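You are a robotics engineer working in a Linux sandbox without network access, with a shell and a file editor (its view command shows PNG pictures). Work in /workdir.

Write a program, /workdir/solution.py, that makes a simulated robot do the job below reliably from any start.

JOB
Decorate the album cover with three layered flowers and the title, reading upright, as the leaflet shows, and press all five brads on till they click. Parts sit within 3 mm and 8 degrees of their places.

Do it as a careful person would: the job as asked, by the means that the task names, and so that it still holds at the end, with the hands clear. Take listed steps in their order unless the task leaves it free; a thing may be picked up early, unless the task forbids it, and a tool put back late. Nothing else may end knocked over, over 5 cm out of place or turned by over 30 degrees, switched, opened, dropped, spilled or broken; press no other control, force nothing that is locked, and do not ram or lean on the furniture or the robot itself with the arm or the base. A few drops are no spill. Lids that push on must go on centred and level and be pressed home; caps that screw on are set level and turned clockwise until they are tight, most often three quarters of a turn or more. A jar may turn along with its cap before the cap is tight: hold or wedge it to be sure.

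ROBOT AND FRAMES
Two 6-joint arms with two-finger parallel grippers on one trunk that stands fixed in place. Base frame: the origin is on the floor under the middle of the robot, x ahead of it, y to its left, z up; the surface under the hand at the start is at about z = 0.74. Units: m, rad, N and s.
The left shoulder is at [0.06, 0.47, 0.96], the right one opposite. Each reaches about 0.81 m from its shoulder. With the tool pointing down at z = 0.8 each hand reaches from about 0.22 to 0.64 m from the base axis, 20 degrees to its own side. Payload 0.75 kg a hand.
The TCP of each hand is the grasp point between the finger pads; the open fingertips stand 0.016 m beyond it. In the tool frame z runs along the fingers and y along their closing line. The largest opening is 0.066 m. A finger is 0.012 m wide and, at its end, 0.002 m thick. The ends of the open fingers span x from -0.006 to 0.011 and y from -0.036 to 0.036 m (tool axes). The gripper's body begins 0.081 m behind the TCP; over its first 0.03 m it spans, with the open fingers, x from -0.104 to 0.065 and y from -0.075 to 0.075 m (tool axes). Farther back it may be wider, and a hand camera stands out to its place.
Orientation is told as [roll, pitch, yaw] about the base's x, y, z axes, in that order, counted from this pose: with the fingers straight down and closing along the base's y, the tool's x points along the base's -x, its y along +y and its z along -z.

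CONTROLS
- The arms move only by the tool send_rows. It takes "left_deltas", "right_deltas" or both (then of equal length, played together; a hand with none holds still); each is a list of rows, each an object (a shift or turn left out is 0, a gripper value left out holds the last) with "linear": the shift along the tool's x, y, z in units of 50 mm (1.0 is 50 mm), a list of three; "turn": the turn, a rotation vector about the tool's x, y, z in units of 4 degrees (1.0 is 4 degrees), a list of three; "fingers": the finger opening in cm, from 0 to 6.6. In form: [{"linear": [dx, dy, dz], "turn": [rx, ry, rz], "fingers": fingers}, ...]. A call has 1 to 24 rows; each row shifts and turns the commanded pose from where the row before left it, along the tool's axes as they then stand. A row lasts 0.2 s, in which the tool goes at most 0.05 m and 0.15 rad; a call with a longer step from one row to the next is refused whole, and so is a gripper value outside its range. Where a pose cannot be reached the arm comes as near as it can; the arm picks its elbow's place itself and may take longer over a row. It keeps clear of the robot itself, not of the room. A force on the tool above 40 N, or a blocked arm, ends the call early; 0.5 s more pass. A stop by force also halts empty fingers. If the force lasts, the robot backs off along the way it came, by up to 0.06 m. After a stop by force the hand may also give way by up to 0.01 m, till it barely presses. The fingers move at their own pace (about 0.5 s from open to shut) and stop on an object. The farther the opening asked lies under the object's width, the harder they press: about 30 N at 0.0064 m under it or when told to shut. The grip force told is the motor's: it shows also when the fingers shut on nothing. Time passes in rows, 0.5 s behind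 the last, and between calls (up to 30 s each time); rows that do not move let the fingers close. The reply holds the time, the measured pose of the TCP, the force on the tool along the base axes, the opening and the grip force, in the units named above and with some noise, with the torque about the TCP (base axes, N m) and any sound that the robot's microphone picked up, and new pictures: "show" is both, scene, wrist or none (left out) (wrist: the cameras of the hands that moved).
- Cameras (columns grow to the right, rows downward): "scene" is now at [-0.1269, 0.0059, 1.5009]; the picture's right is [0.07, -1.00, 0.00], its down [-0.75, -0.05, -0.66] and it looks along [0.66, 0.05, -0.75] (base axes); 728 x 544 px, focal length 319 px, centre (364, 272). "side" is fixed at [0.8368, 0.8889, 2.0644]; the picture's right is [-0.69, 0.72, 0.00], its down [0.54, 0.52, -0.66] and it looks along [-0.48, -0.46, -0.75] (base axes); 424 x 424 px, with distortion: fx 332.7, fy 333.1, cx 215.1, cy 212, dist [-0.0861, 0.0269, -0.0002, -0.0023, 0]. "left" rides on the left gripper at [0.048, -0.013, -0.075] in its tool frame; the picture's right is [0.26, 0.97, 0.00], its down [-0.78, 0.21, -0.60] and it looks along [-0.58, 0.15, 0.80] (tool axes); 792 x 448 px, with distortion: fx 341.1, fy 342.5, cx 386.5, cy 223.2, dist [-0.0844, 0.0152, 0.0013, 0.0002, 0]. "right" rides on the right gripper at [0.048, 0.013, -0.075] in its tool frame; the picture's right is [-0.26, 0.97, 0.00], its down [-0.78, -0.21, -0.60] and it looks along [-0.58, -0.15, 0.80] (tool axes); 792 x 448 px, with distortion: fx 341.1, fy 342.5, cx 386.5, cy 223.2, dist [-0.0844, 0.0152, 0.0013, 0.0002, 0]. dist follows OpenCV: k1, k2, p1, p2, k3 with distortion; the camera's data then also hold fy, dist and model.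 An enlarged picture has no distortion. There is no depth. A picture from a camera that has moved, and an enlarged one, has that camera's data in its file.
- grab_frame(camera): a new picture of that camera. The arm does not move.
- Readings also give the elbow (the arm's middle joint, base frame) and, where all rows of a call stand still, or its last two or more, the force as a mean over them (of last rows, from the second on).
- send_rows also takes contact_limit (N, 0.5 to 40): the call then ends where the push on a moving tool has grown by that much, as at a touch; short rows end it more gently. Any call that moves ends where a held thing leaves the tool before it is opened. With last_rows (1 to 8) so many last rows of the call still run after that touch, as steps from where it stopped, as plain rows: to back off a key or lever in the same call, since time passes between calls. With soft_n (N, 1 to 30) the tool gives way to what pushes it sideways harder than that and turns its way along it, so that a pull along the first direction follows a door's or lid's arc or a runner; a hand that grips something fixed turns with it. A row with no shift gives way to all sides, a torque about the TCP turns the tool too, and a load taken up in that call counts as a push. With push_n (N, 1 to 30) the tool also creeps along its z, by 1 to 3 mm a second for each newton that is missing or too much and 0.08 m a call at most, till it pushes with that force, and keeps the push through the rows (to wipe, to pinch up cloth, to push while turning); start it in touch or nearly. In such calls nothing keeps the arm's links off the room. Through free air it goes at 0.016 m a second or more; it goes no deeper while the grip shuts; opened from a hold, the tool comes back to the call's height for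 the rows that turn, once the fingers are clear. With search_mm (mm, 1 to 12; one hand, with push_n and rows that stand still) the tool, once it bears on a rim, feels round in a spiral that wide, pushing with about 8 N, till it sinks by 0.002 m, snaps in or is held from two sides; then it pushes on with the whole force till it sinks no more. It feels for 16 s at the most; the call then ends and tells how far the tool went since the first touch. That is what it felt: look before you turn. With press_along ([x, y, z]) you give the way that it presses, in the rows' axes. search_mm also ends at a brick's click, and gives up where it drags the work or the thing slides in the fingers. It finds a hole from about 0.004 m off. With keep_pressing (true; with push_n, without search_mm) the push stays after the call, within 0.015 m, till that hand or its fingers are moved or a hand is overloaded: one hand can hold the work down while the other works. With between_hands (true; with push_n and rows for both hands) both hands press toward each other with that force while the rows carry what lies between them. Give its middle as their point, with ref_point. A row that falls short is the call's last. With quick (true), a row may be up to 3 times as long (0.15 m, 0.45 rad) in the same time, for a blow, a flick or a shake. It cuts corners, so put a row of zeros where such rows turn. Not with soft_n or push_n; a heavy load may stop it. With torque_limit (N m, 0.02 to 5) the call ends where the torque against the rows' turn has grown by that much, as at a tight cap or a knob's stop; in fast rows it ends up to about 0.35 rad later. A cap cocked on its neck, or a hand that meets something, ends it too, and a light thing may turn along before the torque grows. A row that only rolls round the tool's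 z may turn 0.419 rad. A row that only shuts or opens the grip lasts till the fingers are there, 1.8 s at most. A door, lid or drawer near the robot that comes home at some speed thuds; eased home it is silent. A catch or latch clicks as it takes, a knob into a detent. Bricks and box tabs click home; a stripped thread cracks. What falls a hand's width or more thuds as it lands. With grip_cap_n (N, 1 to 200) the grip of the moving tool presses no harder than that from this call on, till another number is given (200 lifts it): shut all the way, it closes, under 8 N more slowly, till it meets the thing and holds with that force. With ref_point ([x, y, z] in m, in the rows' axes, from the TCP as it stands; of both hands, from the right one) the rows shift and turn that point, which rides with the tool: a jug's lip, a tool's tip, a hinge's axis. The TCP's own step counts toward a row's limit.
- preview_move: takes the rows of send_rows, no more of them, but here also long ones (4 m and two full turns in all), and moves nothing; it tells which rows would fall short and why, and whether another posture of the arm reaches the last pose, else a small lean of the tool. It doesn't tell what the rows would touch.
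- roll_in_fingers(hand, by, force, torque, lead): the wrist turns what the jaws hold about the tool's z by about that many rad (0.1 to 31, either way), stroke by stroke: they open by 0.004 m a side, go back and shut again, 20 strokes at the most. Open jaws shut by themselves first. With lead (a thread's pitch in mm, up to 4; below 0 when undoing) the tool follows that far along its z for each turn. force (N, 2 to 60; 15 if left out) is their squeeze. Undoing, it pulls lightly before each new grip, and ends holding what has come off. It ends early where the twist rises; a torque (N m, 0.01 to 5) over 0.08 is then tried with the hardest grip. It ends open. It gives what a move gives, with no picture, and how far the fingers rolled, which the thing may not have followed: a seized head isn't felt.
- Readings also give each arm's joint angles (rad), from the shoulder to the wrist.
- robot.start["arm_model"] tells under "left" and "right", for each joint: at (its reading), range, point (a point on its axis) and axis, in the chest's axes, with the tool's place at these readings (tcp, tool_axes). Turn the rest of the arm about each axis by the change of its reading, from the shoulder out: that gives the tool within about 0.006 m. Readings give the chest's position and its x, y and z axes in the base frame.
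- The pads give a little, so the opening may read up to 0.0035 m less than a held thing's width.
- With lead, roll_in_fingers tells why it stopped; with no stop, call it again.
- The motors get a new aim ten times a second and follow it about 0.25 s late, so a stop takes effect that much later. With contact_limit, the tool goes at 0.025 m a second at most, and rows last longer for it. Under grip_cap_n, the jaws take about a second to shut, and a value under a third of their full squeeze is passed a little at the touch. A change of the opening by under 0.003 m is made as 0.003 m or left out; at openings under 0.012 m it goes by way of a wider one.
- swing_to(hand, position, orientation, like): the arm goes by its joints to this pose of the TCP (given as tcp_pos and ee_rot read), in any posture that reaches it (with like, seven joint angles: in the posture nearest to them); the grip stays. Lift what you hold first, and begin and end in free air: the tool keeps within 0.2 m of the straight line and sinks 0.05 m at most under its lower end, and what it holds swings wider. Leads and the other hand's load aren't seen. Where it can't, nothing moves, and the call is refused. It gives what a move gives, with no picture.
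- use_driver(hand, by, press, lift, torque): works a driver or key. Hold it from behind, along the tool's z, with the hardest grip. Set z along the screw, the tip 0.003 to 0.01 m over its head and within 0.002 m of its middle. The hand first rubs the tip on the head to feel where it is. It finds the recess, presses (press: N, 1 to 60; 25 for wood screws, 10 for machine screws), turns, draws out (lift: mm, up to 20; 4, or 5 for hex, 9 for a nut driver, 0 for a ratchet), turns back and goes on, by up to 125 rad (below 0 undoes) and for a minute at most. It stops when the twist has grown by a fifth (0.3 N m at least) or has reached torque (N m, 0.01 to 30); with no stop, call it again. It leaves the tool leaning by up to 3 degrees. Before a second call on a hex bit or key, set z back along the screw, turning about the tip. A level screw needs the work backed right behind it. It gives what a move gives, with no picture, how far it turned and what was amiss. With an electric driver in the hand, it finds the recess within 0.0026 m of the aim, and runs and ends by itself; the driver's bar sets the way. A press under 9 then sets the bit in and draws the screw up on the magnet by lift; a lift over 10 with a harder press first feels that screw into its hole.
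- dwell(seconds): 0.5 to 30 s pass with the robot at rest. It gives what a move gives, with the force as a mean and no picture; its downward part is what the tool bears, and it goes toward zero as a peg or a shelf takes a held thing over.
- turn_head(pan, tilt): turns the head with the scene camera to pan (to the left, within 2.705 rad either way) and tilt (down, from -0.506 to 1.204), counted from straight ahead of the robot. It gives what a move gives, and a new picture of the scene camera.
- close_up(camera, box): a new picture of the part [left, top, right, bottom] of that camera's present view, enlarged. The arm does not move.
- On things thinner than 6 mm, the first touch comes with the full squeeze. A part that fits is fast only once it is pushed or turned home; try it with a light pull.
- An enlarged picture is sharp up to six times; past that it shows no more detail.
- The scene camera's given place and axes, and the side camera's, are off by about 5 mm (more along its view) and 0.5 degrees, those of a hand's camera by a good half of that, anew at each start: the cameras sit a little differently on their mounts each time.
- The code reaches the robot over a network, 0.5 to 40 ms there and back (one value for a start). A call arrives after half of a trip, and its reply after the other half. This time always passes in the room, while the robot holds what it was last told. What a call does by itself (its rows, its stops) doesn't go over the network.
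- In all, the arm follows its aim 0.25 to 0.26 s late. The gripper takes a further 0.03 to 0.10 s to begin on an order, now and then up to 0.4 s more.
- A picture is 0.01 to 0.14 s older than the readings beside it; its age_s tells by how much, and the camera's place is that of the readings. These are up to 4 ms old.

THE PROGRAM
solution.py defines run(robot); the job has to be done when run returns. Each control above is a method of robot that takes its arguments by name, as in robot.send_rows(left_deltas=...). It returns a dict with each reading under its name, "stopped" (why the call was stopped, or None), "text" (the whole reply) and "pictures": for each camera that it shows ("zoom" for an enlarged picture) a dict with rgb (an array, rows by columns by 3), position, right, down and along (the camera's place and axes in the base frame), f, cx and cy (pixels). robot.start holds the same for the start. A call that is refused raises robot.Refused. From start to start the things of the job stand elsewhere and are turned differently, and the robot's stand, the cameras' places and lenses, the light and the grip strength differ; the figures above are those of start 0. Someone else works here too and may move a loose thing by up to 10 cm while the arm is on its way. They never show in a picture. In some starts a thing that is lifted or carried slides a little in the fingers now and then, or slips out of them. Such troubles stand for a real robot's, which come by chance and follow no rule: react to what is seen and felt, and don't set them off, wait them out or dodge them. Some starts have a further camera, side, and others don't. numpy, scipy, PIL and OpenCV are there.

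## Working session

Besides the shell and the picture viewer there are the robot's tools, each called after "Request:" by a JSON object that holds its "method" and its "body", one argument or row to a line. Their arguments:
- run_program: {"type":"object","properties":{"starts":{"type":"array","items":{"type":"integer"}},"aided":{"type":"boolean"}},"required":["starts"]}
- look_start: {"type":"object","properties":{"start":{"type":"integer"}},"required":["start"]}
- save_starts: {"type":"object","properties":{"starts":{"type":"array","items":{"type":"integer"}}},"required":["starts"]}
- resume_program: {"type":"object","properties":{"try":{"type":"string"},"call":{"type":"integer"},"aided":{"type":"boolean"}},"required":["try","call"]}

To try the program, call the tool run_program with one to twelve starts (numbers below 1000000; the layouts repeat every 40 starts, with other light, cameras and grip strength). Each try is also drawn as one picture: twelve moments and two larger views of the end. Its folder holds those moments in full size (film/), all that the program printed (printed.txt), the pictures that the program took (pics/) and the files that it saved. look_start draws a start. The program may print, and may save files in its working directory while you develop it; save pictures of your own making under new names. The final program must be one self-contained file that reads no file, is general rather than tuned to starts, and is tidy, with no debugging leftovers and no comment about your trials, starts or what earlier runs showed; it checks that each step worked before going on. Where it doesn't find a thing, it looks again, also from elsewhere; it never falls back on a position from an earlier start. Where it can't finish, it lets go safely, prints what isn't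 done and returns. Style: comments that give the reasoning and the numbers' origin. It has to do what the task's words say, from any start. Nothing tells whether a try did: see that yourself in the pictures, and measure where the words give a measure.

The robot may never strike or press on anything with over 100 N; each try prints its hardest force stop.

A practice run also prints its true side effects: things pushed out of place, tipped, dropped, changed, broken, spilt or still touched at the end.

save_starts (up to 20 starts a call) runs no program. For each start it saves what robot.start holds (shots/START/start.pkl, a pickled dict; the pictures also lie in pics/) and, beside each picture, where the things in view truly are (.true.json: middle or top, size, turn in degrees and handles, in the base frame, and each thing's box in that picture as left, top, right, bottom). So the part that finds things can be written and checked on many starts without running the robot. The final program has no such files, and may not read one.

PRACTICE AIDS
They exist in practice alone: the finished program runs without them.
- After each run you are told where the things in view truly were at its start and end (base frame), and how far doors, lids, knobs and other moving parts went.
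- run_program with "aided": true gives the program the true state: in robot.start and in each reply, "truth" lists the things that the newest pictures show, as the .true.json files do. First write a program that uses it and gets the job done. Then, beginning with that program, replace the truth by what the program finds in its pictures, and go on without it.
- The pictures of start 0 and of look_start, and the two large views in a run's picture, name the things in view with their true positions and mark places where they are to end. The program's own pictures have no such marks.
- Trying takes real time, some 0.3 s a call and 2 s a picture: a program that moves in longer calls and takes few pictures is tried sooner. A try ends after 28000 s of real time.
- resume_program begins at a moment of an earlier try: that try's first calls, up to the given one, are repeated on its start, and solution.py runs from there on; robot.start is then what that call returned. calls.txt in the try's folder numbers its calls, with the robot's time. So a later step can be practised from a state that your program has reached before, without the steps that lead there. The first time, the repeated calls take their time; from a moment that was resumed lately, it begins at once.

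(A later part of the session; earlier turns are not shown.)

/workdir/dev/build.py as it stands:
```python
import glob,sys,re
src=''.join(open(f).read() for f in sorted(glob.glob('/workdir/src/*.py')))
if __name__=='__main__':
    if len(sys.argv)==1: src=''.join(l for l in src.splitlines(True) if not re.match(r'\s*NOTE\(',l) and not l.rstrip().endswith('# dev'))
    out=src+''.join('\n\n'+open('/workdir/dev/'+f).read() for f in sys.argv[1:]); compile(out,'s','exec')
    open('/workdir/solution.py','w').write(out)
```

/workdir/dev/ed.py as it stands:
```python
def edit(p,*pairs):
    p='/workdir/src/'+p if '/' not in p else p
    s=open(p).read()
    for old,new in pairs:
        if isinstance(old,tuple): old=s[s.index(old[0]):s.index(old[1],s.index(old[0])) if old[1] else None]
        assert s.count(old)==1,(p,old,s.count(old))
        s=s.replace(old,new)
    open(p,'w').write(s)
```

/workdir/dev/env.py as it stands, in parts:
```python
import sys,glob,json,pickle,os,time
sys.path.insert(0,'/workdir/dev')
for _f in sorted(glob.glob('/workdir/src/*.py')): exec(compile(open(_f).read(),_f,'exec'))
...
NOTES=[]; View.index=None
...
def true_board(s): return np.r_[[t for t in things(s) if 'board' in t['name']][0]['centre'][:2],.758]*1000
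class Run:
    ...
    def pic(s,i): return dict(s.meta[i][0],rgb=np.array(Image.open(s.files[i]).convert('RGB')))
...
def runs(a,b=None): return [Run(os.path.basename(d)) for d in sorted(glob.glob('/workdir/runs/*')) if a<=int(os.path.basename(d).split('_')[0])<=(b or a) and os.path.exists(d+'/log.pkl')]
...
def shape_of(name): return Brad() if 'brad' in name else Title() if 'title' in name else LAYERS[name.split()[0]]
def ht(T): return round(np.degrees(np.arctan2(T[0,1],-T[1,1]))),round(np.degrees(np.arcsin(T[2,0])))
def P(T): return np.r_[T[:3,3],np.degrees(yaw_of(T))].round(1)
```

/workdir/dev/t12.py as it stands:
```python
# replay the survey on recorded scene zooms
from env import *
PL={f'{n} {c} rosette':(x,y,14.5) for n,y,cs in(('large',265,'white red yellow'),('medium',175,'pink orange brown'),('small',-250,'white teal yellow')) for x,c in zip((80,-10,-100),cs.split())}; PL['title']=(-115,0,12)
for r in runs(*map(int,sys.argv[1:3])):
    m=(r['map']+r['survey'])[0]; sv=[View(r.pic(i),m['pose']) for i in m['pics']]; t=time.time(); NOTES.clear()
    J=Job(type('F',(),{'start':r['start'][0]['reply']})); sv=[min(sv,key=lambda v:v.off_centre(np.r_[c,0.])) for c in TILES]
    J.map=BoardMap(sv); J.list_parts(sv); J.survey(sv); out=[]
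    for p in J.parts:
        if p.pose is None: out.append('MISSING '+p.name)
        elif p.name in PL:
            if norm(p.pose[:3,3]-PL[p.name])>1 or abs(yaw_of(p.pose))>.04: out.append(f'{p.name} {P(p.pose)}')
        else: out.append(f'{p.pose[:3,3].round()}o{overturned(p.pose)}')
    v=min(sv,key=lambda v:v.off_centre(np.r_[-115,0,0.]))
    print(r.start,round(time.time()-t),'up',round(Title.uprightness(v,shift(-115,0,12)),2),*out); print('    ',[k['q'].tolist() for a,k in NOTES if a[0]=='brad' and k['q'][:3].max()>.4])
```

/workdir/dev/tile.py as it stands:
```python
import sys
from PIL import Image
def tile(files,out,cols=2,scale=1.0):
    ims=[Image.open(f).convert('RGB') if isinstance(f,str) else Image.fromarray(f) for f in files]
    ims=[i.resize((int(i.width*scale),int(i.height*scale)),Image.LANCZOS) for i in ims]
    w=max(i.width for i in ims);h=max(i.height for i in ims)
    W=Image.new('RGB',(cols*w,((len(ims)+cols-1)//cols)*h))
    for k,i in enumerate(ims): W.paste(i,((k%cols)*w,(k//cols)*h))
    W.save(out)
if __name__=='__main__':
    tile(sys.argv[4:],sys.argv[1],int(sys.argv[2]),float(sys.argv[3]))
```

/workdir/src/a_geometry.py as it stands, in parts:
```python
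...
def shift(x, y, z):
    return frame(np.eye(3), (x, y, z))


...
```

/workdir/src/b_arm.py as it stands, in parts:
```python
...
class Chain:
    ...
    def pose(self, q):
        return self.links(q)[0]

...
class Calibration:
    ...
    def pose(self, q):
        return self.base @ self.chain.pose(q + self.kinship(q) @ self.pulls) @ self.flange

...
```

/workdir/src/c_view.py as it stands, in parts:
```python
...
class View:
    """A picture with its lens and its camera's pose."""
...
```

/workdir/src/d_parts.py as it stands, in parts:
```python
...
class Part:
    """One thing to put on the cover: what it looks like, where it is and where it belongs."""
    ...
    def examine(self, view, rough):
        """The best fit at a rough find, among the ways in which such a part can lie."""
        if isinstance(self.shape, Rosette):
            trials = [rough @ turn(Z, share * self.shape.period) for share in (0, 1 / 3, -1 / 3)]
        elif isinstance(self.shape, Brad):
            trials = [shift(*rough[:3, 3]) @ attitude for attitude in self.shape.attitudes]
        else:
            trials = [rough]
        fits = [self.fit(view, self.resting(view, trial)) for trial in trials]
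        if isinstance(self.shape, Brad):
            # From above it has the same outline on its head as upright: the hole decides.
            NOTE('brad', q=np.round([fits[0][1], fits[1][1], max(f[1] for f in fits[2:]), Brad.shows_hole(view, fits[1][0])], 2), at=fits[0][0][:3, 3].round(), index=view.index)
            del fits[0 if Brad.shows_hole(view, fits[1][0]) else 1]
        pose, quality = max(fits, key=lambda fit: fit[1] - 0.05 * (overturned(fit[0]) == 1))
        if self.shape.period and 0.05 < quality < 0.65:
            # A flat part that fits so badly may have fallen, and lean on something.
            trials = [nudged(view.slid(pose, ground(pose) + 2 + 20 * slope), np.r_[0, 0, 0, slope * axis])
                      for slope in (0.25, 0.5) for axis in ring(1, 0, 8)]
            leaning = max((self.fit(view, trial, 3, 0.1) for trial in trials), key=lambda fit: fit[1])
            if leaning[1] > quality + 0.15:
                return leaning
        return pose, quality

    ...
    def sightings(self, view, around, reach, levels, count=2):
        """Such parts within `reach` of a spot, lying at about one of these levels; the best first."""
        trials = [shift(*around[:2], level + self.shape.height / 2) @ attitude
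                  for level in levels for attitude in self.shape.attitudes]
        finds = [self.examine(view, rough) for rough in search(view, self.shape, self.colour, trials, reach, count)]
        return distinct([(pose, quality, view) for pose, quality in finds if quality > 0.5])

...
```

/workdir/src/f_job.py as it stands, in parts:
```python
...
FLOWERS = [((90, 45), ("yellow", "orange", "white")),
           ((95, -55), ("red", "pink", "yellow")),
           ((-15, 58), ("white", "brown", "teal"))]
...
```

```bash
cd /workdir; cat > /tmp/e.py <<'E'
import sys; sys.path.insert(0,'/workdir/dev')
from ed import edit
edit('d_parts.py',
("""        if isinstance(self.shape, Brad):
            # From above it""","""        if isinstance(self.shape, Brad):
            if not view.near:           # from afar it is a few pixels: the hand will see how it lies
                return fits[0][0], max(quality for _, quality in fits)
            # From above it"""),
("0.05 < quality < 0.65","0.1 < quality < 0.65"))
E
python /tmp/e.py; python dev/t12.py 13 13 | cut -c1-250 | grep -v '\[\]'; cat > /tmp/a.py <<'E'
import sys; sys.path.insert(0,'/workdir/dev')
from env import *
for n in ('013_start9','013_start12'):
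    r=Run(n)
    for d in r['found']:
        if d['name']=='title' or 'brad' in d['name']:
            v=View(r.pic(d['pic']),d['cam']); v.grey=np.array([140.,138,130]) if n[-1]=='2' else np.array([150.,152,150])
            p=Part(d['name'],shape_of(d['name']),'cream' if d['name']=='title' else 'copper',shift(-10,-45,5),12); t=time.time(); NOTES.clear()
            f=p.sightings(v,d['pose'][:2,3],35,{d['pose'][2,3]-p.shape.height/2},4)
            print(n,d['call'],[(P(a).tolist(),round(np.degrees(np.arccos(min(1,a[2,2])))),round(q,2)) for a,q,_ in f],round(time.time()-t,1),[k['q'].tolist() for a,k in NOTES if k['q'][0]>.3])
E
python /tmp/a.py
```

```text
1 24 up 0.61 small teal rosette [ -10.2 -249.9   14.5    4.1] [ 101. -226.    5.]o0 [ -64. -162.    5.]o0 [-88. -85.   5.]o0 [-146.  -99.    5.]o0 [ 127. -264.    5.]o0
12 25 up 0.6 small teal rosette [ -10.3 -249.9   14.5    3.4] [ -97. -110.    5.]o0 [ -26. -146.    5.]o0 [-164. -208.    5.]o0 [ 132. -191.    5.]o0 [ 116. -145.    5.]o0
19 24 up 0.59 small yellow rosette [-100.2 -250.1   14.5   -2.8] small teal rosette [ -10.2 -250.    14.5    2.8] [ -39. -142.    5.]o0 [-128. -263.    5.]o0 [-123. -191.    5.]o0 [-129. -149.    5.]o0 [  29. -140.    5.]o0
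9 27 up 0.59 large white rosette [ 80.9 265.6  14.5  -0.9] [ -55. -219.    5.]o0 [-133. -247.    5.]o0 [-107. -215.    5.]o0 [  -8. -134.    5.]o0 [ -29. -169.    5.]o0
013_start9 269 [([-115.1, 0.1, 12.0, -0.0], 0, np.float64(0.97))] 1.3 []
013_start9 292 [([-4.2, -40.2, 11.7, -0.1], 25, np.float64(0.79)), ([-4.9, -16.5, 9.3, -0.1], 7, np.float64(0.59))] 3.3 []
013_start9 294 [([-4.1, -40.4, 12.1, -0.1], 26, np.float64(0.98)), ([-4.5, -11.9, 12.8, -0.1], 6, np.float64(0.51))] 2.1 []
013_start12 312 [([-114.9, 0.6, 12.0, 0.0], 0, np.float64(0.85))] 1.3 []
013_start12 331 [([-10.5, -45.4, 5.0, 0.0], 0, np.float64(0.84))] 3.1 []
013_start12 333 [([132.4, -190.7, 5.0, -0.0], 0, np.float64(0.88))] 0.2 [[0.88, 0.74, 0.44, 0.0]]
013_start12 335 [([132.3, -190.6, 5.0, -0.0], 0, np.float64(0.86))] 0.2 [[0.86, 0.76, 0.49, 0.0]]
013_start12 351 [([31.8, -297.6, 7.0, -90.8], 90, np.float64(0.69))] 0.2 [[0.38, 0.3, 0.69, 0.0]]
013_start12 354 [([31.8, -297.6, 7.0, -90.7], 90, np.float64(0.89))] 0.6 [[0.44, 0.44, 0.89, 0.0]]
013_start12 370 [([27.5, -302.6, 5.0, -0.0], 0, np.float64(0.92))] 0.2 [[0.92, 0.81, 0.44, 0.0]]
013_start12 372 [([27.4, -302.6, 5.0, -0.0], 0, np.float64(0.87))] 0.3 [[0.87, 0.76, 0.48, 0.0]]
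```

```bash
cd /workdir; python dev/build.py rec.py
```

```text
(no output)
```

Request:
{"method": "run_program", "body": {
  "starts": [1,19,9,25,11,16],
  "aided": true
}}

```text
start 1: the program ran to its end; ended at 1750 s after 1225 calls; force stops 0; side effects: none; picture: runs/014_start1/film.png
truly, at the start (base frame, m): large paper rosette middle [0.545, 0.245, 0.772], turned -90.0 degrees; large paper rosette middle [0.365, 0.245, 0.772], turned -90.0 degrees; large paper rosette middle [0.455, 0.245, 0.772], turned -90.0 degrees; medium paper rosette middle [0.365, 0.155, 0.772], turned -90.0 degrees; medium paper rosette middle [0.455, 0.155, 0.772], turned -90.0 degrees; medium paper rosette middle [0.545, 0.155, 0.772], turned -90.0 degrees; small paper rosette middle [0.455, -0.27, 0.772], turned -90.0 degrees; small paper rosette middle [0.545, -0.27, 0.772], turned -90.0 degrees; small paper rosette middle [0.365, -0.27, 0.772], turned -90.0 degrees; title plate middle [0.35, -0.02, 0.77], turned -90.0 degrees; copper brad middle [0.401, -0.182, 0.763], turned 8.0 degrees; copper brad middle [0.592, -0.284, 0.763], turned -34.0 degrees; copper brad middle [0.319, -0.119, 0.763], turned 26.0 degrees; copper brad middle [0.566, -0.246, 0.763], turned 0.0 degrees; copper brad middle [0.377, -0.105, 0.763], turned -166.0 degrees; cover project board middle [0.465, -0.02, 0.757], turned -90.0 degrees
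truly, at the end (base frame, m): large paper rosette middle [0.451, 0.038, 0.763], turned -89.0 degrees; large paper rosette middle [0.555, 0.026, 0.763], turned -90.0 degrees; large paper rosette middle [0.561, -0.075, 0.763], turned -91.0 degrees; medium paper rosette middle [0.451, 0.038, 0.768], turned -89.0 degrees; medium paper rosette middle [0.556, 0.026, 0.768], turned -89.0 degrees; medium paper rosette middle [0.561, -0.075, 0.768], turned -91.0 degrees; small paper rosette middle [0.451, 0.038, 0.772], turned -91.0 degrees; small paper rosette middle [0.556, 0.025, 0.772], turned -89.0 degrees; small paper rosette middle [0.561, -0.075, 0.772], turned -94.0 degrees; title plate middle [0.456, -0.065, 0.763], turned -90.0 degrees; copper brad middle [0.412, -0.197, 0.763], turned 154.0 degrees; copper brad middle [0.556, 0.025, 0.78], turned 42.0 degrees; copper brad middle [0.471, -0.308, 0.763], turned 20.0 degrees; copper brad middle [0.433, -0.226, 0.763], turned 119.0 degrees; cloth middle [0.674, 0.483, 0.746], its own corners [[0.536, 0.585, 0.743], [0.535, 0.378, 0.745], [0.825, 0.403, 0.741], [0.812, 0.541, 0.741]], 59% lying open
Looking again: the brad 2 does not go onto its post.
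Looking again: the brad 2 does not go onto its post.
Looking again: the brad 2 does not go onto its post.
Looking again: the brad 2 does not go onto its post.
Looking again: the brad 2 does not go onto its post.
Looking again: the brad 2 does not go onto its post.
Looking again: the brad 2 does not go onto its post.
Looking again: the brad 2 does not go onto its post.
Looking again: the brad 2 does not go onto its post.
Looking again: the right hand does not come to rest where it should.
Looking again: the right hand does not come to rest where it should.
Stopped: the brad 2 could not be put in its place.
Not done: brad 2, brad 3, brad 4, brad 5
real 4080 cpu 274 {'swing_to': [22, 70], 'turn_head+pic': [1, 3], 'close_up+pic': [78, 70], 'send_rows': [907, 2987], 'send_rows+pic': [217, 646]}

start 19: the program ran to its end; ended at 617 s after 422 calls; force stops 0; side effects: none; picture: runs/014_start19/film.png
truly, at the start (base frame, m): large paper rosette middle [0.495, 0.245, 0.772], turned -90.0 degrees; large paper rosette middle [0.315, 0.245, 0.772], turned -90.0 degrees; large paper rosette middle [0.405, 0.245, 0.772], turned -90.0 degrees; medium paper rosette middle [0.315, 0.155, 0.772], turned -90.0 degrees; medium paper rosette middle [0.405, 0.155, 0.772], turned -90.0 degrees; medium paper rosette middle [0.495, 0.155, 0.772], turned -90.0 degrees; small paper rosette middle [0.405, -0.27, 0.772], turned -90.0 degrees; small paper rosette middle [0.495, -0.27, 0.772], turned -90.0 degrees; small paper rosette middle [0.315, -0.27, 0.772], turned -90.0 degrees; title plate middle [0.3, -0.02, 0.77], turned -90.0 degrees; copper brad middle [0.376, -0.162, 0.763], turned 44.0 degrees; copper brad middle [0.286, -0.169, 0.763], turned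 -79.0 degrees; copper brad middle [0.444, -0.16, 0.763], turned -48.0 degrees; copper brad middle [0.287, -0.283, 0.763], turned -9.0 degrees; copper brad middle [0.292, -0.211, 0.763], turned 60.0 degrees; cover project board middle [0.415, -0.02, 0.757], turned -90.0 degrees
truly, at the end (base frame, m): large paper rosette middle [0.401, 0.037, 0.763], turned -89.0 degrees; large paper rosette middle [0.505, 0.025, 0.763], turned -90.0 degrees; large paper rosette middle [0.51, -0.075, 0.763], turned -89.0 degrees; medium paper rosette middle [0.401, 0.038, 0.768], turned -89.0 degrees; medium paper rosette middle [0.505, 0.025, 0.768], turned -90.0 degrees; medium paper rosette middle [0.511, -0.075, 0.768], turned -91.0 degrees; small paper rosette middle [0.4, 0.038, 0.772], turned -91.0 degrees; small paper rosette middle [0.506, 0.024, 0.772], turned -90.0 degrees; small paper rosette middle [0.511, -0.076, 0.772], turned -91.0 degrees; title plate middle [0.405, -0.066, 0.763], turned -90.0 degrees; copper brad middle [0.51, -0.075, 0.78], turned 34.0 degrees; copper brad middle [0.405, -0.028, 0.77], turned -109.0 degrees; copper brad middle [0.505, 0.025, 0.78], turned -99.0 degrees; copper brad middle [0.405, -0.102, 0.77], turned -41.0 degrees; copper brad middle [0.4, 0.038, 0.78], turned -5.0 degrees; cloth middle [0.624, 0.483, 0.746], its own corners [[0.486, 0.585, 0.743], [0.485, 0.378, 0.745], [0.775, 0.403, 0.741], [0.762, 0.541, 0.741]], 59% lying open
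real 1186 cpu 90 {'swing_to': [9, 30], 'turn_head+pic': [1, 2], 'close_up+pic': [12, 13], 'send_rows': [300, 760], 'send_rows+pic': [100, 255]}

start 9: the program ran to its end; ended at 1776 s after 1218 calls; force stops 0; side effects: none; picture: runs/014_start9/film.png
truly, at the start (base frame, m): large paper rosette middle [0.495, 0.295, 0.772], turned -90.0 degrees; large paper rosette middle [0.315, 0.295, 0.772], turned -90.0 degrees; large paper rosette middle [0.405, 0.295, 0.772], turned -90.0 degrees; medium paper rosette middle [0.315, 0.205, 0.772], turned -90.0 degrees; medium paper rosette middle [0.405, 0.205, 0.772], turned -90.0 degrees; medium paper rosette middle [0.495, 0.205, 0.772], turned -90.0 degrees; small paper rosette middle [0.405, -0.22, 0.772], turned -90.0 degrees; small paper rosette middle [0.495, -0.22, 0.772], turned -90.0 degrees; small paper rosette middle [0.315, -0.22, 0.772], turned -90.0 degrees; title plate middle [0.3, 0.03, 0.77], turned -90.0 degrees; copper brad middle [0.386, -0.139, 0.763], turned -98.0 degrees; copper brad middle [0.308, -0.185, 0.763], turned -56.0 degrees; copper brad middle [0.36, -0.189, 0.763], turned -163.0 degrees; copper brad middle [0.282, -0.217, 0.763], turned -117.0 degrees; copper brad middle [0.407, -0.104, 0.763], turned 106.0 degrees; cover project board middle [0.415, 0.03, 0.757], turned -90.0 degrees
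truly, at the end (base frame, m): large paper rosette middle [0.401, 0.088, 0.763], turned -90.0 degrees; large paper rosette middle [0.506, 0.075, 0.763], turned -89.0 degrees; large paper rosette middle [0.511, -0.026, 0.763], turned -91.0 degrees; medium paper rosette middle [0.4, 0.088, 0.768], turned -90.0 degrees; medium paper rosette middle [0.505, 0.075, 0.768], turned -90.0 degrees; medium paper rosette middle [0.511, -0.026, 0.768], turned -91.0 degrees; small paper rosette middle [0.401, 0.087, 0.772], turned -89.0 degrees; small paper rosette middle [0.511, -0.026, 0.772], turned -82.0 degrees; title plate middle [0.406, -0.016, 0.763], turned -90.0 degrees; copper brad middle [0.511, -0.025, 0.78], turned -121.0 degrees; copper brad middle [0.457, 0.26, 0.763], turned -48.0 degrees; cloth middle [0.624, 0.533, 0.746], its own corners [[0.486, 0.635, 0.743], [0.485, 0.428, 0.745], [0.775, 0.453, 0.741], [0.762, 0.591, 0.741]], 59% lying open
Looking again: the brad 1 does not click.
Looking again: the brad 1 is no longer where it was seen.
Looking again: the brad 2 does not click.
Looking again: the brad 2 does not go onto its post.
Looking again: the brad 2 does not go onto its post.
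Looking again: the brad 2 does not go onto its post.
Looking again: the brad 2 does not sit in the fingers as it should.
Looking again: the brad 2 does not go onto its post.
Looking again: the brad 2 does not go onto its post.
Looking again: the brad 2 does not go onto its post.
Looking again: the brad 2 does not go onto its post.
Looking again: the brad 2 does not go onto its post.
Looking again: the brad 2 does not go onto its post.
Stopped: the brad 2 could not be put in its place.
Not done: brad 2, brad 3, brad 4, brad 5
real 4330 cpu 332 {'swing_to': [22, 72], 'turn_head+pic': [1, 3], 'close_up+pic': [96, 92], 'send_rows': [875, 3086], 'send_rows+pic': [224, 696]}

start 25: the program ran to its end; ended at 1440 s after 1027 calls; force stops 0; side effects: none; picture: runs/014_start25/film.png
truly, at the start (base frame, m): large paper rosette middle [0.495, 0.245, 0.772], turned -90.0 degrees; large paper rosette middle [0.315, 0.245, 0.772], turned -90.0 degrees; large paper rosette middle [0.405, 0.245, 0.772], turned -90.0 degrees; medium paper rosette middle [0.315, 0.155, 0.772], turned -90.0 degrees; medium paper rosette middle [0.405, 0.155, 0.772], turned -90.0 degrees; medium paper rosette middle [0.495, 0.155, 0.772], turned -90.0 degrees; small paper rosette middle [0.405, -0.27, 0.772], turned -90.0 degrees; small paper rosette middle [0.495, -0.27, 0.772], turned -90.0 degrees; small paper rosette middle [0.315, -0.27, 0.772], turned -90.0 degrees; title plate middle [0.3, -0.02, 0.77], turned -90.0 degrees; copper brad middle [0.597, -0.196, 0.745], turned 121.0 degrees; copper brad middle [0.341, -0.243, 0.763], turned 27.0 degrees; copper brad middle [0.472, -0.228, 0.763], turned 160.0 degrees; copper brad middle [0.325, -0.172, 0.763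], turned 110.0 degrees; cover project board middle [0.415, -0.02, 0.757], turned -90.0 degrees; fern album cover middle [0.455, -0.02, 0.769], turned -90.0 degrees
truly, at the end (base frame, m): large paper rosette middle [0.4, 0.038, 0.763], turned -89.0 degrees; large paper rosette middle [0.505, 0.024, 0.763], turned -88.0 degrees; large paper rosette middle [0.51, -0.075, 0.763], turned -91.0 degrees; medium paper rosette middle [0.4, 0.037, 0.768], turned -90.0 degrees; medium paper rosette middle [0.505, 0.025, 0.768], turned -88.0 degrees; medium paper rosette middle [0.51, -0.075, 0.768], turned -90.0 degrees; small paper rosette middle [0.4, 0.037, 0.772], turned -91.0 degrees; small paper rosette middle [0.505, 0.025, 0.772], turned -88.0 degrees; small paper rosette middle [0.509, -0.076, 0.772], turned -87.0 degrees; title plate middle [0.405, -0.066, 0.763], turned -90.0 degrees; copper brad middle [0.402, -0.192, 0.763], turned -48.0 degrees; copper brad middle [0.505, 0.025, 0.78], turned 100.0 degrees; copper brad middle [0.51, -0.075, 0.78], turned 70.0 degrees; cloth middle [0.624, 0.483, 0.746], its own corners [[0.486, 0.585, 0.743], [0.485, 0.378, 0.745], [0.775, 0.403, 0.741], [0.762, 0.541, 0.741]], 59% lying open
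Looking again: the fingers have missed the brad 5.
Looking again: the brad 5 is no longer where it was seen.
Looking again: the brad 5 does not go onto its post.
Looking again: the brad 5 does not go onto its post.
Looking again: the brad 5 does not go onto its post.
Looking again: the brad 5 does not go onto its post.
Looking again: the brad 5 is no longer where it was seen.
Looking again: the brad 5 does not go onto its post.
Looking again: the brad 5 does not go onto its post.
Looking again: the brad 5 does not click.
Looking again: the brad 5 does not sit in the fingers as it should.
Stopped: the brad 5 could not be put in its place.
Not done: brad 5
real 2938 cpu 262 {'swing_to': [19, 70], 'turn_head+pic': [1, 2], 'close_up+pic': [72, 63], 'send_rows': [744, 1980], 'send_rows+pic': [191, 515]}

start 11: the program ran to its end; ended at 1492 s after 1018 calls; force stops 0; side effects: none; picture: runs/014_start11/film.png
truly, at the start (base frame, m): large paper rosette middle [0.495, 0.295, 0.772], turned -90.0 degrees; large paper rosette middle [0.315, 0.295, 0.772], turned -90.0 degrees; large paper rosette middle [0.405, 0.295, 0.772], turned -90.0 degrees; medium paper rosette middle [0.315, 0.205, 0.772], turned -90.0 degrees; medium paper rosette middle [0.405, 0.205, 0.772], turned -90.0 degrees; medium paper rosette middle [0.495, 0.205, 0.772], turned -90.0 degrees; small paper rosette middle [0.405, -0.22, 0.772], turned -90.0 degrees; small paper rosette middle [0.495, -0.22, 0.772], turned -90.0 degrees; small paper rosette middle [0.315, -0.22, 0.772], turned -90.0 degrees; title plate middle [0.3, 0.03, 0.77], turned -90.0 degrees; copper brad middle [0.26, -0.217, 0.763], turned -103.0 degrees; copper brad middle [0.531, -0.125,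 0.763], turned -84.0 degrees; copper brad middle [0.529, -0.165, 0.763], turned 124.0 degrees; copper brad middle [0.29, -0.073, 0.763], turned 17.0 degrees; copper brad middle [0.615, -0.117, 0.747], turned 46.0 degrees; cover project board middle [0.415, 0.03, 0.757], turned -90.0 degrees
truly, at the end (base frame, m): large paper rosette middle [0.4, 0.089, 0.763], turned -89.0 degrees; large paper rosette middle [0.505, 0.075, 0.763], turned -90.0 degrees; large paper rosette middle [0.51, -0.025, 0.763], turned -90.0 degrees; medium paper rosette middle [0.4, 0.088, 0.768], turned -90.0 degrees; medium paper rosette middle [0.505, 0.076, 0.768], turned -90.0 degrees; medium paper rosette middle [0.511, -0.024, 0.768], turned -92.0 degrees; small paper rosette middle [0.401, 0.089, 0.772], turned -90.0 degrees; small paper rosette middle [0.505, 0.076, 0.772], turned -90.0 degrees; small paper rosette middle [0.511, -0.024, 0.772], turned -88.0 degrees; title plate middle [0.405, -0.015, 0.763], turned -90.0 degrees; copper brad middle [0.354, -0.136, 0.763], turned -126.0 degrees; copper brad middle [0.511, -0.024, 0.78], turned -84.0 degrees; copper brad middle [0.443, -0.249, 0.763], turned 71.0 degrees; copper brad middle [0.506, 0.076, 0.78], turned 50.0 degrees; copper brad middle [0.381, -0.171, 0.763], turned -1.0 degrees; cloth middle [0.624, 0.533, 0.746], its own corners [[0.486, 0.635, 0.743], [0.485, 0.428, 0.745], [0.775, 0.453, 0.741], [0.762, 0.591, 0.741]], 59% lying open
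Looking again: the brad 2 does not go onto its post.
Looking again: the brad 2 does not go onto its post.
Looking again: the brad 2 does not go onto its post.
Looking again: the brad 2 does not sit in the fingers as it should.
Looking again: the brad 2 does not go onto its post.
Looking again: the brad 2 does not go onto its post.
Looking again: the brad 2 does not go onto its post.
Looking again: the brad 2 does not go onto its post.
Looking again: the brad 2 does not go onto its post.
Stopped: the brad 2 could not be put in its place.
Not done: brad 2, brad 3, brad 4, brad 5
real 3612 cpu 247 {'swing_to': [18, 63], 'turn_head+pic': [1, 2], 'close_up+pic': [66, 66], 'send_rows': [733, 2581], 'send_rows+pic': [200, 604]}

start 16: the program ran to its end; ended at 768 s after 533 calls; force stops 0; side effects: none; picture: runs/014_start16/film.png
truly, at the start (base frame, m): large paper rosette middle [0.495, 0.195, 0.772], turned -90.0 degrees; large paper rosette middle [0.315, 0.195, 0.772], turned -90.0 degrees; large paper rosette middle [0.405, 0.195, 0.772], turned -90.0 degrees; medium paper rosette middle [0.315, 0.105, 0.772], turned -90.0 degrees; medium paper rosette middle [0.405, 0.105, 0.772], turned -90.0 degrees; medium paper rosette middle [0.495, 0.105, 0.772], turned -90.0 degrees; small paper rosette middle [0.405, -0.32, 0.772], turned -90.0 degrees; small paper rosette middle [0.495, -0.32, 0.772], turned -90.0 degrees; small paper rosette middle [0.315, -0.32, 0.772], turned -90.0 degrees; title plate middle [0.3, -0.07, 0.77], turned -90.0 degrees; copper brad middle [0.408, -0.293, 0.763], turned -173.0 degrees; copper brad middle [0.53, -0.2, 0.763], turned -117.0 degrees; copper brad middle [0.46, -0.274, 0.763], turned 92.0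 degrees; copper brad middle [0.354, -0.284, 0.763], turned 179.0 degrees; fern album cover middle [0.455, -0.07, 0.769], turned -90.0 degrees; cover project board middle [0.415, -0.07, 0.757], turned -90.0 degrees
truly, at the end (base frame, m): large paper rosette middle [0.4, -0.013, 0.763], turned -91.0 degrees; large paper rosette middle [0.505, -0.025, 0.763], turned -90.0 degrees; large paper rosette middle [0.51, -0.126, 0.763], turned -91.0 degrees; medium paper rosette middle [0.4, -0.013, 0.768], turned -92.0 degrees; medium paper rosette middle [0.505, -0.025, 0.768], turned -88.0 degrees; medium paper rosette middle [0.51, -0.126, 0.768], turned -91.0 degrees; small paper rosette middle [0.4, -0.013, 0.772], turned -83.0 degrees; small paper rosette middle [0.505, -0.026, 0.772], turned -88.0 degrees; small paper rosette middle [0.509, -0.126, 0.772], turned -90.0 degrees; title plate middle [0.404, -0.116, 0.763], turned -90.0 degrees; copper brad middle [0.399, -0.013, 0.78], turned -145.0 degrees; copper brad middle [0.509, -0.126, 0.78], turned 99.0 degrees; copper brad middle [0.404, -0.153, 0.77], turned 31.0 degrees; copper brad middle [0.404, -0.079, 0.77], turned 179.0 degrees; cloth middle [0.624, 0.433, 0.746], its own corners [[0.486, 0.535, 0.743], [0.485, 0.328, 0.745], [0.775, 0.353, 0.741], [0.762, 0.491, 0.741]], 59% lying open; cover project board middle [0.415, -0.07, 0.757], turned -90.0 degrees
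real 1460 cpu 101 {'swing_to': [11, 40], 'turn_head+pic': [1, 3], 'close_up+pic': [12, 11], 'send_rows': [402, 959], 'send_rows+pic': [107, 296]}
```

```bash
cd /workdir; cat > dev/sk.py <<'E'
# list threading attempts with truth: python dev/sk.py 014_start1 [filter] [max]
from env import *
np.set_printoptions(precision=1)
r=Run(sys.argv[1]); flt=sys.argv[2] if len(sys.argv)>2 else ''; n=0
calls={d['call']:d for d in r['call']}
def true(c,name,pose):
    e=min([e for e in calls[c]['reply'].get('truth') or [] if 'centre' in e and name.split()[0] in e['name']],key=lambda e:norm(np.array(e['centre'])*1000-true_board(r.start)-pose[:3,3]),default=None)
    return f"{np.array(e['centre'])*1000-true_board(r.start)} t{e['tilt']}" if e else ''
for d in r.log:
    if flt not in d.get('name',d.get('text','brad')): continue
    if d['tag']=='sunk': print(d['call'],'sunk',(d['above']-d['place'])[:3,3],(d['pose']-d['place'])[:3,3],'true',true(d['call'],d['name'],d['pose']),'place',d['place'][:2,3])
    elif d['tag']=='move': print(d['call'],'MOVE',d['name'],round(d['cost'],1),d['hand'],ht(d['take']),ht(d['put']))
    elif d['tag']=='press': print(d['call'],'press',d['force'],d['clicks'],d['read'],(d['pose']-d['place'])[:3,3],true(d['call'],'brad',d['pose']))
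    elif d['tag']=='trouble': print(d['call'],d['text'])
    else: continue
    n+=1
    if len(sys.argv)>3 and n>int(sys.argv[3]): break
E
python dev/sk.py 014_start1 brad 22; echo; python dev/sk.py 014_start9 brad 34; echo; python dev/sk.py 014_start11 brad 16
```

```text
319 MOVE brad 1 3.7 left (-50, 30) (-30, 30)
339 sunk [ 0.6 -0.6  7.7] [-0.3  0.5 -0.2] true [89. 45. 24.] t1 place [90.2 45.1]
341 press 10 0 [2.2, -1.8, 14.0] [-0.7  0.2 -0.8] [89. 45. 23.] t1
342 press 14 1 [6.4, -4.8, 15.0] [-1.   0.  -2.6] [89. 45. 22.] t2
347 MOVE brad 2 3.6 right (0, 25) (20, 25)
372 sunk [0.5 0.9 7.5] [-0.7  0.4 -0.5] true [ 94. -56.  24.] t1 place [ 95.3 -55. ]
374 press 10 0 [4.7, 2.6, 13.4] [ 0.  -0.3 -1.4] [ 94. -56.  23.] t1
375 press 14 1 [8.6, 4.1, 16.1] [-0.2 -0.4 -2.4] [ 94. -56.  22.] t2
388 MOVE brad 2 3.9 right (-10, 25) (20, 25)
406 sunk [0.7 1.4 9.3] [1.9 2.4 9.3] true [ 96. -54.  33.] t0 place [ 95.3 -55. ]
424 sunk [0.8 1.3 9.6] [1.7 2.5 9.8] true [ 96. -52.  33.] t1 place [ 95.3 -55. ]
435 sunk [0.6 1.5 9.4] [1.1 2.1 9.5] true [ 96. -53.  33.] t1 place [ 95.3 -55. ]
446 sunk [1.2 1.7 9.8] [2.6 3.2 9.8] true [ 98. -52.  33.] t2 place [ 95.3 -55. ]
455 sunk [0.7 1.8 9.4] [2.1 3.2 9.5] true [ 97. -51.  33.] t1 place [ 95.3 -55. ]
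457 the brad 2 does not go onto its post
476 MOVE brad 2 3.8 right (-30, 30) (10, 30)
492 sunk [1.  1.4 9.2] [2.4 2.3 8.9] true [ 99. -53.  33.] t1 place [ 95.3 -55. ]
501 sunk [0.4 1.6 9.5] [2.  2.7 8.9] true [ 97. -51.  33.] t1 place [ 95.3 -55. ]
511 sunk [0.6 1.3 9.3] [1.7 2.3 9.2] true [ 97. -52.  33.] t1 place [ 95.3 -55. ]
519 sunk [1.2 1.4 9.6] [2.5 2.2 9. ] true [ 98. -52.  33.] t1 place [ 95.3 -55. ]
527 sunk [0.7 1.  9.7] [1.3 1.8 9.1] true [ 97. -53.  33.] t1 place [ 95.3 -55. ]
529 the brad 2 does not go onto its post
548 MOVE brad 2 3.9 right (-30, 25) (20, 25)

315 MOVE brad 1 4.9 left (-40, 35) (-10, 35)
334 sunk [ 0.4 -0.9  7.8] [-0.4  0.3  1.1] true [89. 46. 24.] t1 place [90.3 45.2]
336 press 10 0 [4.8, -5.0, 12.8] [-0.7  0.3 -0. ] [89. 46. 23.] t2
337 press 14 0 [4.7, -6.5, 12.7] [-2.3  0.9 -3.3] [89. 46. 23.] t3
338 press 18 0 [6.8, -8.2, 21.8] [-2.3  0.7 -3.6] [89. 46. 23.] t2
339 press 22 0 [9.1, -11.9, 28.9] [-2.2  0.8 -3.7] [89. 46. 23.] t2
340 press 26 0 [6.5, -10.2, 31.0] [-2.2  0.8 -3.7] [89. 46. 23.] t2
341 the brad 1 does not click
360 MOVE brad 1 6.6 right (-80, 35) (40, 35)
362 the brad 1 is no longer where it was seen
370 MOVE brad 1 6.6 right (-70, 35) (40, 35)
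394 sunk [0.9 1.1 8.7] [-0.4  0.3  1.7] true [90. 45. 25.] t1 place [90.3 45.2]
396 press 10 0 [8.0, 8.4, 14.6] [-1.1 -0.  -1.6] [89. 44. 23.] t1
397 press 14 0 [2.8, 2.6, 19.8] [-1.2 -0.1 -1.8] [89. 44. 23.] t1
398 press 18 1 [10.6, 11.9, 24.7] [-1.2 -0.  -2.4] [89. 44. 23.] t2
403 MOVE brad 2 3.8 right (-10, 25) (10, 25)
421 sunk [0.7 1.  8.1] [0.3 0.4 1.5] true [ 95. -55.  26.] t1 place [ 95.3 -54.9]
423 press 10 0 [3.3, 2.4, 11.8] [-1.1 -0.8 -1.9] [ 94. -56.  23.] t1
424 press 14 0 [2.2, 0.7, 18.8] [-1.6 -1.2 -3.4] [ 94. -56.  23.] t0
425 press 18 0 [9.5, 9.3, 23.9] [-1.5 -1.  -3.7] [ 94. -56.  23.] t1
426 press 22 0 [9.1, 9.4, 28.6] [-1.5 -1.1 -3.8] [ 94. -56.  23.] t1
427 press 26 0 [10.9, 10.8, 33.9] [-1.7 -0.9 -4. ] [ 94. -56.  23.] t2
428 the brad 2 does not click
448 MOVE brad 2 3.9 right (-30, 25) (10, 25)
463 sunk [0.2 0.5 7. ] [-0.7 -1.8 -0.2] true [ 94. -55.  24.] t1 place [ 95.3 -54.9]
465 press 10 0 [6.4, 4.9, 12.5] [-0.4 -0.7 -1.7] [ 94. -56.  23.] t1
466 press 14 1 [7.9, 6.8, 18.3] [-1.  -0.6 -3.9] [ 94. -56.  23.] t1
479 MOVE brad 2 3.9 right (-60, 25) (10, 25)
495 sunk [0.7 0.8 8.9] [1.8 1.8 8.7] true [ 96. -53.  33.] t0 place [ 95.3 -54.9]
505 sunk [0.5 1.5 9.6] [1.4 2.5 8.1] true [ 96. -52.  33.] t1 place [ 95.3 -54.9]
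511 sunk [1.  1.5 8.3] [2.6 2.6 8.3] true [ 97. -52.  33.] t1 place [ 95.3 -54.9]
520 sunk [0.8 1.5 8.2] [1.9 2.6 8. ] true [ 97. -52.  33.] t1 place [ 95.3 -54.9]
526 sunk [0.5 1.3 8.1] [1.4 2.1 7.9] true [ 96. -52.  33.] t1 place [ 95.3 -54.9]
528 the brad 2 does not go onto its post
548 MOVE brad 2 3.9 right (-60, 30) (10, 30)

272 MOVE brad 1 3.8 left (-90, 25) (-60, 25)
289 sunk [ 0.7 -0.7  7.7] [-0.3  0.9  0.3] true [90. 46. 24.] t1 place [90.2 45. ]
291 press 10 0 [6.3, -4.9, 10.8] [-0.8  0.8 -1. ] [90. 46. 23.] t1
292 press 14 0 [5.1, -4.5, 15.9] [-1.4  1.8 -3.1] [89. 46. 23.] t2
293 press 18 1 [9.3, -8.3, 23.2] [-1.4  1.9 -3.5] [89. 46. 23.] t2
298 MOVE brad 2 3.5 right (10, 25) (20, 25)
317 sunk [1.1 1.5 8.8] [ 0.2 -0.1 -0.1] true [ 94. -54.  24.] t0 place [ 95.3 -55.1]
319 press 10 0 [4.3, 4.4, 11.3] [-0.7 -0.8 -1.7] [ 94. -55.  23.] t1
320 press 14 0 [3.6, 3.1, 17.1] [-1.1 -1.1 -3.5] [ 94. -55.  23.] t1
321 press 18 1 [5.3, 4.3, 20.6] [-1.  -0.9 -4.1] [ 94. -55.  23.] t1
334 MOVE brad 2 3.6 right (0, 25) (10, 25)
350 sunk [1.1 0.8 8.9] [1.6 1.3 8.7] true [ 96. -54.  33.] t1 place [ 95.3 -55.1]
358 sunk [1.4 1.1 9.4] [2.6 2.5 8.3] true [ 97. -52.  33.] t2 place [ 95.3 -55.1]
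364 sunk [0.7 1.1 8.8] [2.2 2.  8. ] true [ 97. -52.  33.] t1 place [ 95.3 -55.1]
378 sunk [0.9 1.5 9.3] [2.6 3.6 8.5] true [ 98. -51.  33.] t1 place [ 95.3 -55.1]
387 sunk [1.  0.8 8.5] [2.1 2.  8.3] true [ 98. -52.  33.] t1 place [ 95.3 -55.1]
389 the brad 2 does not go onto its post
```

```bash
cd /workdir; cat > dev/yw.py <<'E'
# when did placed rosettes turn: python dev/yw.py a b
from env import *
for r in runs(*map(int,sys.argv[1:3])):
    last={}; out=[]; who={d['call']:d['who'][-2:] for d in r['follow']}
    for d in r['call']:
        for t in d['reply'].get('truth') or []:
            if 'rosette' in t['name']:
                p=np.array(t['centre'])*1000-true_board(r.start)
                for k,(n,_) in enumerate(FLOWERS):
                    if norm(p[:2]-n)<4 and p[2]<26:
                        key=t['name'][:5]+str(k+1)
                        if abs(t['yaw']-last.get(key,-90))>=3: out.append(f"{d['call']} {key} {last.get(key,-90)+90}>{t['yaw']+90} z{p[2]:.0f} {who.get(d['call'],'')}")
                        last[key]=t['yaw']
    print(r.start,*out,sep='\n   ')
E
python dev/yw.py 14 14; python dev/tl.py 014_start1 376 381 | cut -c1-200;  python dev/tl.py 014_start9 467 472 | cut -c1-200; python dev/tl.py 014_start11 322 328 -p | cut -c1-200; python dev/sk.py 014_start25 'brad 5' 16
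```

```text
1
   265 small2 0>3.0 z20 ['thread', 'sink']
   372 small2 2.0>-3.0 z14 ['thread', 'sink']
11
16
   372 mediu3 1.0>-2.0 z10 
   372 small3 -2.0>4.0 z14 
   492 small3 4.0>7.0 z14 
19
25
   133 mediu1 -2.0>1.0 z14 ['lay_down', 'line']
9
   270 small2 0>3.0 z19 ['thread', 'sink']
   791 small3 -2.0>1.0 z14 ['thread', 'sink']
   893 small1 0.0>-12.0 z14 ['thread', 'sink']
   1114 small2 4.0>8.0 z14 
380 look  hand right index 90 jump [0.2 0.6 0. ]
380 brad  q [0.3 0.5 0.4 0. ] at [ 96. -55.  23.] index 90
380 brad  q [0.  0.1 0.1 0. ] at [ 86. -54.   8.] index 90
380 brad  q [0.1 0.1 0.1 0. ] at [ 73. -59.   8.] index 90
380 brad  q [0.1 0.1 0.1 0. ] at [ 70. -66.   8.] index 90
380 missing  pic 90 pose[ 95.3 -55.   23.   20. ] TRUE[ 95. -55.  22.] 77.0 t0
471 look  hand right index 126 jump [-0.3  0.4 -0.3]
471 brad  q [0.5 0.5 0.4 0. ] at [ 96. -55.  23.] index 126
471 brad  q [0.  0.  0.3 0. ] at [110. -53.   8.] index 126
471 brad  q [0.2 0.1 0.2 0. ] at [ 92. -47.   8.] index 126
471 brad  q [0.2 0.1 0.2 0. ] at [ 86. -57.   8.] index 126
471 missing  pic 126 pose[ 95.3 -54.9  23.   40. ] TRUE[ 94. -55.  22.] -32.0 t0
326 look  hand right index 85 jump [ 0.   0.8 -0.2]
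326 brad  q [0.4 0.5 0.4 0. ] at [ 95. -56.  23.] index 85
326 brad  q [0.  0.  0.1 0. ] at [110. -55.   8.] index 85
326 brad  q [0.2 0.1 0.2 0. ] at [ 74. -57.   8.] index 85
326 brad  q [0. 0. 0. 0.] at [105. -40.   8.] index 85
326 missing  pic 85 pose[ 95.3 -55.1  23.   10. ] TRUE[ 95. -55.  22.] 6.0 t0
418 MOVE brad 5 6.0 right (0, 15) (20, 15)
421 MOVE brad 5 19.6 right (0, 15) (0, 15)
429 the fingers have missed the brad 5
440 MOVE brad 5 5.8 right (20, 30) (-40, 30)
442 MOVE brad 5 20.2 right (20, 30) (-70, 30)
461 MOVE brad 5 14.6 right (150, 40) (150, -48)
464 the brad 5 is no longer where it was seen
472 MOVE brad 5 3.6 right (-60, 25) (-60, 25)
489 sunk [ 1.2  1.6 10. ] [0.3 0.1 4.9] true [-10. -83.  17.] t180 place [ -9.9 -82. ]
495 sunk [0.3 0.8 7.7] [0.8 1.3 5. ] true [ -9. -82.  17.] t179 place [ -9.9 -82. ]
502 sunk [ 1.   1.1 10.8] [ 0.6 -0.2  5. ] true [-10. -83.  17.] t180 place [ -9.9 -82. ]
509 sunk [0.2 1.  7.8] [0.7 1.  5. ] true [ -9. -82.  17.] t179 place [ -9.9 -82. ]
518 sunk [0.5 1.3 8.5] [0.8 0.9 4.9] true [-10. -82.  17.] t179 place [ -9.9 -82. ]
520 the brad 5 does not go onto its post
539 MOVE brad 5 3.6 right (-60, 25) (-60, 25)
556 sunk [0.6 0.8 9.5] [ 0.5 -0.4  3.7] true [ -9. -83.  17.] t179 place [ -9.9 -82. ]
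565 sunk [0.3 1.1 9.1] [-0.3  0.   3.8] true [-10. -83.  17.] t179 place [ -9.9 -82. ]
```

View /workdir/view/a.png

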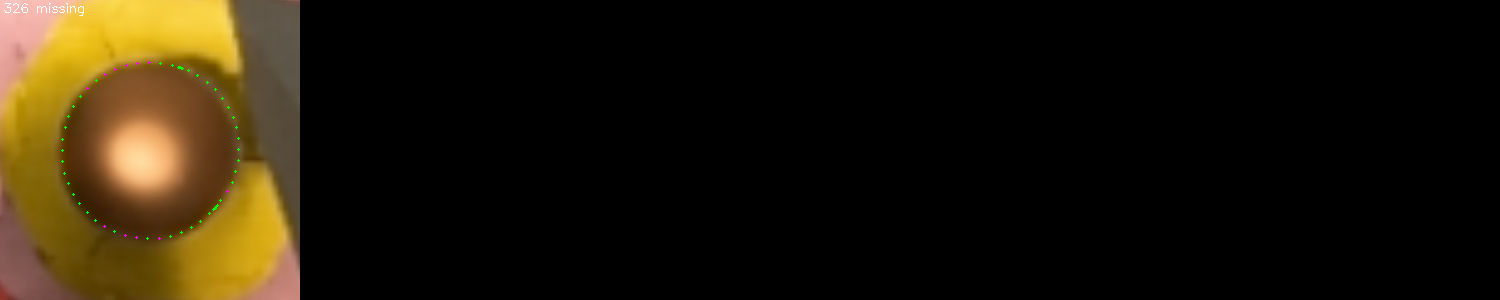

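```bash
cd /workdir; cat > /tmp/a.py <<'E'
import sys; sys.path.insert(0,'/workdir/dev')
from env import *
for n,k in (('014_start16',2),('014_start9',0),('014_start9',1)):
    r=Run(n); out=[]
    for d in r['call']:
        for t in d['reply'].get('truth') or []:
            p=np.array(t.get('centre',[0,0,0]))*1000-true_board(r.start)
            if 'small' in t['name'] and norm(p[:2]-FLOWERS[k][0])<4 and p[2]<16:
                if out and out[-1][2]==t['yaw'] and d['call']-out[-1][1]<12: out[-1][1]=d['call']
                else: out.append([d['call'],d['call'],t['yaw']])
    print(n,out)
E
python /tmp/a.py; python dev/sk.py 014_start16 brad 40 | grep -v sunk | cut -c1-150; python dev/tl.py 014_start25 418 476 -p | grep -v -e look -e SURVEY -e 'q \[0.[ 0-2]' | cut -c1-230
```

```text
014_start16 [[311, 370, -92.0], [372, 491, -86.0], [492, 533, -83.0]]
014_start9 [[246, 892, -90.0], [893, 1218, -102.0]]
014_start9 [[272, 423, -87.0], [424, 467, -88.0], [468, 1113, -86.0], [1114, 1218, -82.0]]
346 MOVE brad 1 3.8 right (70, 25) (80, 25)
369 press 10 0 [9.1, 8.3, 12.3] [-0.7 -0.5 -0.7] [89. 44. 23.] t1
370 press 14 1 [7.5, 7.3, 11.5] [-0.6 -0.8 -1.8] [89. 44. 22.] t1
375 MOVE brad 2 3.7 right (100, 25) (110, 25)
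422 press 10 0 [9.3, 6.9, 13.0] [-0.7 -0.2 -0.7] [ 94. -56.  23.] t1
423 press 14 1 [12.0, 6.8, 17.3] [ 0.  -0.1 -2. ] [ 94. -56.  22.] t1
428 MOVE brad 3 3.7 right (100, 25) (130, 25)
455 press 10 0 [5.9, 7.3, 8.4] [-0.3 -0.4 -0.6] [-16.  57.  23.] t1
456 press 14 1 [8.5, 6.9, 16.9] [ 0.3  0.3 -1.7] [-16.  57.  22.] t1
461 MOVE brad 4 3.6 right (150, 25) (150, 25)
489 press 10 0 [3.4, 3.2, 12.5] [-0.5 -0.   0.3] [-11.  -9.  13.] t1
490 press 14 1 [8.7, 5.9, 17.6] [ 0.   0.4 -0.8] [-11.  -9.  12.] t0
495 MOVE brad 5 3.5 right (170, 25) (-160, 25)
520 press 10 1 [8.4, 6.6, 13.2] [ 0.2  0.1 -1.2] [-11. -83.  12.] t0
418 brad  q [0.8 1.  0.5 0. ] at [-10.  -8.  12.] index 100
418 found  pic 100 pose[-10.1  -7.9  12.   -0. ] quality 0.75 lean 0.00 free z16.1 q0.99 TRUE[-11.  -9.  12.] 64.0 t0
418 MOVE brad 5 6.0 right [ 182.6 -176.2  -15.8] (0, 15) [-12.1 -82.8   9.2] (20, 15)
421 brad  q [0.7 0.8 0.4 1. ] at [ 182. -175.  -13.] index 101
421 found  pic 101 pose[ 182.4 -175.3  -13.    -0. ] quality 0.83 lean 180.00 free z-11.5 q0.83 TRUE[ 182. -176.  -13.] 211.0 t180
421 MOVE brad 5 19.6 right [ 180.1 -175.3  -15.8] (0, 15) [ -12.4 -170.     2.2] (0, 15)
423 brad  q [0.6 0.8 0.4 1. ] at [ 182. -175.  -13.] index 102
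423 found  pic 102 pose[ 182.6 -175.3  -13.    -0. ] quality 0.75 lean 180.00 free z-10.0 q0.82 TRUE[ 182. -176.  -13.] 211.0 t180
429 gripped  pic 103 pose[ 182.6 -175.3  -12.7   -0. ] quality 0.00 free z-12.7 q0.00 before[ 180.8 -175.3  -15.7  180. ] toe[ 181.2 -175.9  -15.4  179.8] take[ 180.2 -175.3  -15.8  180. ] width 0.00 TRUE[195. -88. -13.] 207.0 t18
429 trouble  text the fingers have missed the brad 5
440 MOVE brad 5 5.8 right [195.6 -88.5 -15.8] (20, 30) [-11.3 -80.8   9.2] (-40, 30)
442 brad  q [0.6 0.8 0.4 1. ] at [196. -86. -13.] index 110
442 found  pic 110 pose[195.9 -86.5 -13.   -0. ] quality 0.77 lean 180.00 free z-9.0 q0.94 TRUE[195. -88. -13.] 207.0 t180
442 MOVE brad 5 20.2 right [194.2 -87.2 -15.8] (20, 30) [ -10.6 -168.3    2.2] (-70, 30)
444 brad  q [0.6 0.8 0.4 1. ] at [196. -86. -13.] index 111
444 found  pic 111 pose[195.9 -86.5 -13.   -0. ] quality 0.81 lean 180.00 free z-9.3 q0.92 TRUE[195. -88. -13.] 207.0 t180
450 gripped  pic 112 pose[196.  -88.2 -12.5  -0. ] quality 0.58 free z-8.8 q0.86 before[ 194.2  -88.   -16.2 -159.8] toe[ 193.3  -89.2  -15.6 -160.1] take[ 194.1  -87.1  -15.8 -160. ] width 12.90 TRUE[195. -88. -12.] 208.0 t180
461 brad  q [0.7 0.8 0.5 1. ] at [ -13. -172.    5.] index 113
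461 found  pic 113 pose[ -13.  -172.3    5.    -0. ] quality 0.79 lean 180.00 free z9.5 q0.97 TRUE[ -13. -173.    5.] 118.0 t180
461 MOVE brad 5 14.6 right [ -11.7 -173.1    2.2] (150, 40) [  -3.4 -173.8    4.2] (150, -48)
464 missing  pic 114 pose[ -13.  -172.3    5.    -0. ] TRUE[ -13. -173.    5.] 118.0 t180
464 trouble  text the brad 5 is no longer where it was seen
472 MOVE brad 5 3.6 right [ -12.3 -171.3    2.2] (-60, 25) [-10.9 -80.2   9.2] (-60, 25)
474 brad  q [0.5 0.7 0.4 0. ] at [ -13. -173.    5.] index 121
474 found  pic 121 pose[ -13.  -172.6    5.    -0. ] quality 0.54 lean 0.00 free z13.3 q0.98 TRUE[ -13. -173.    5.] 118.0 t180
```

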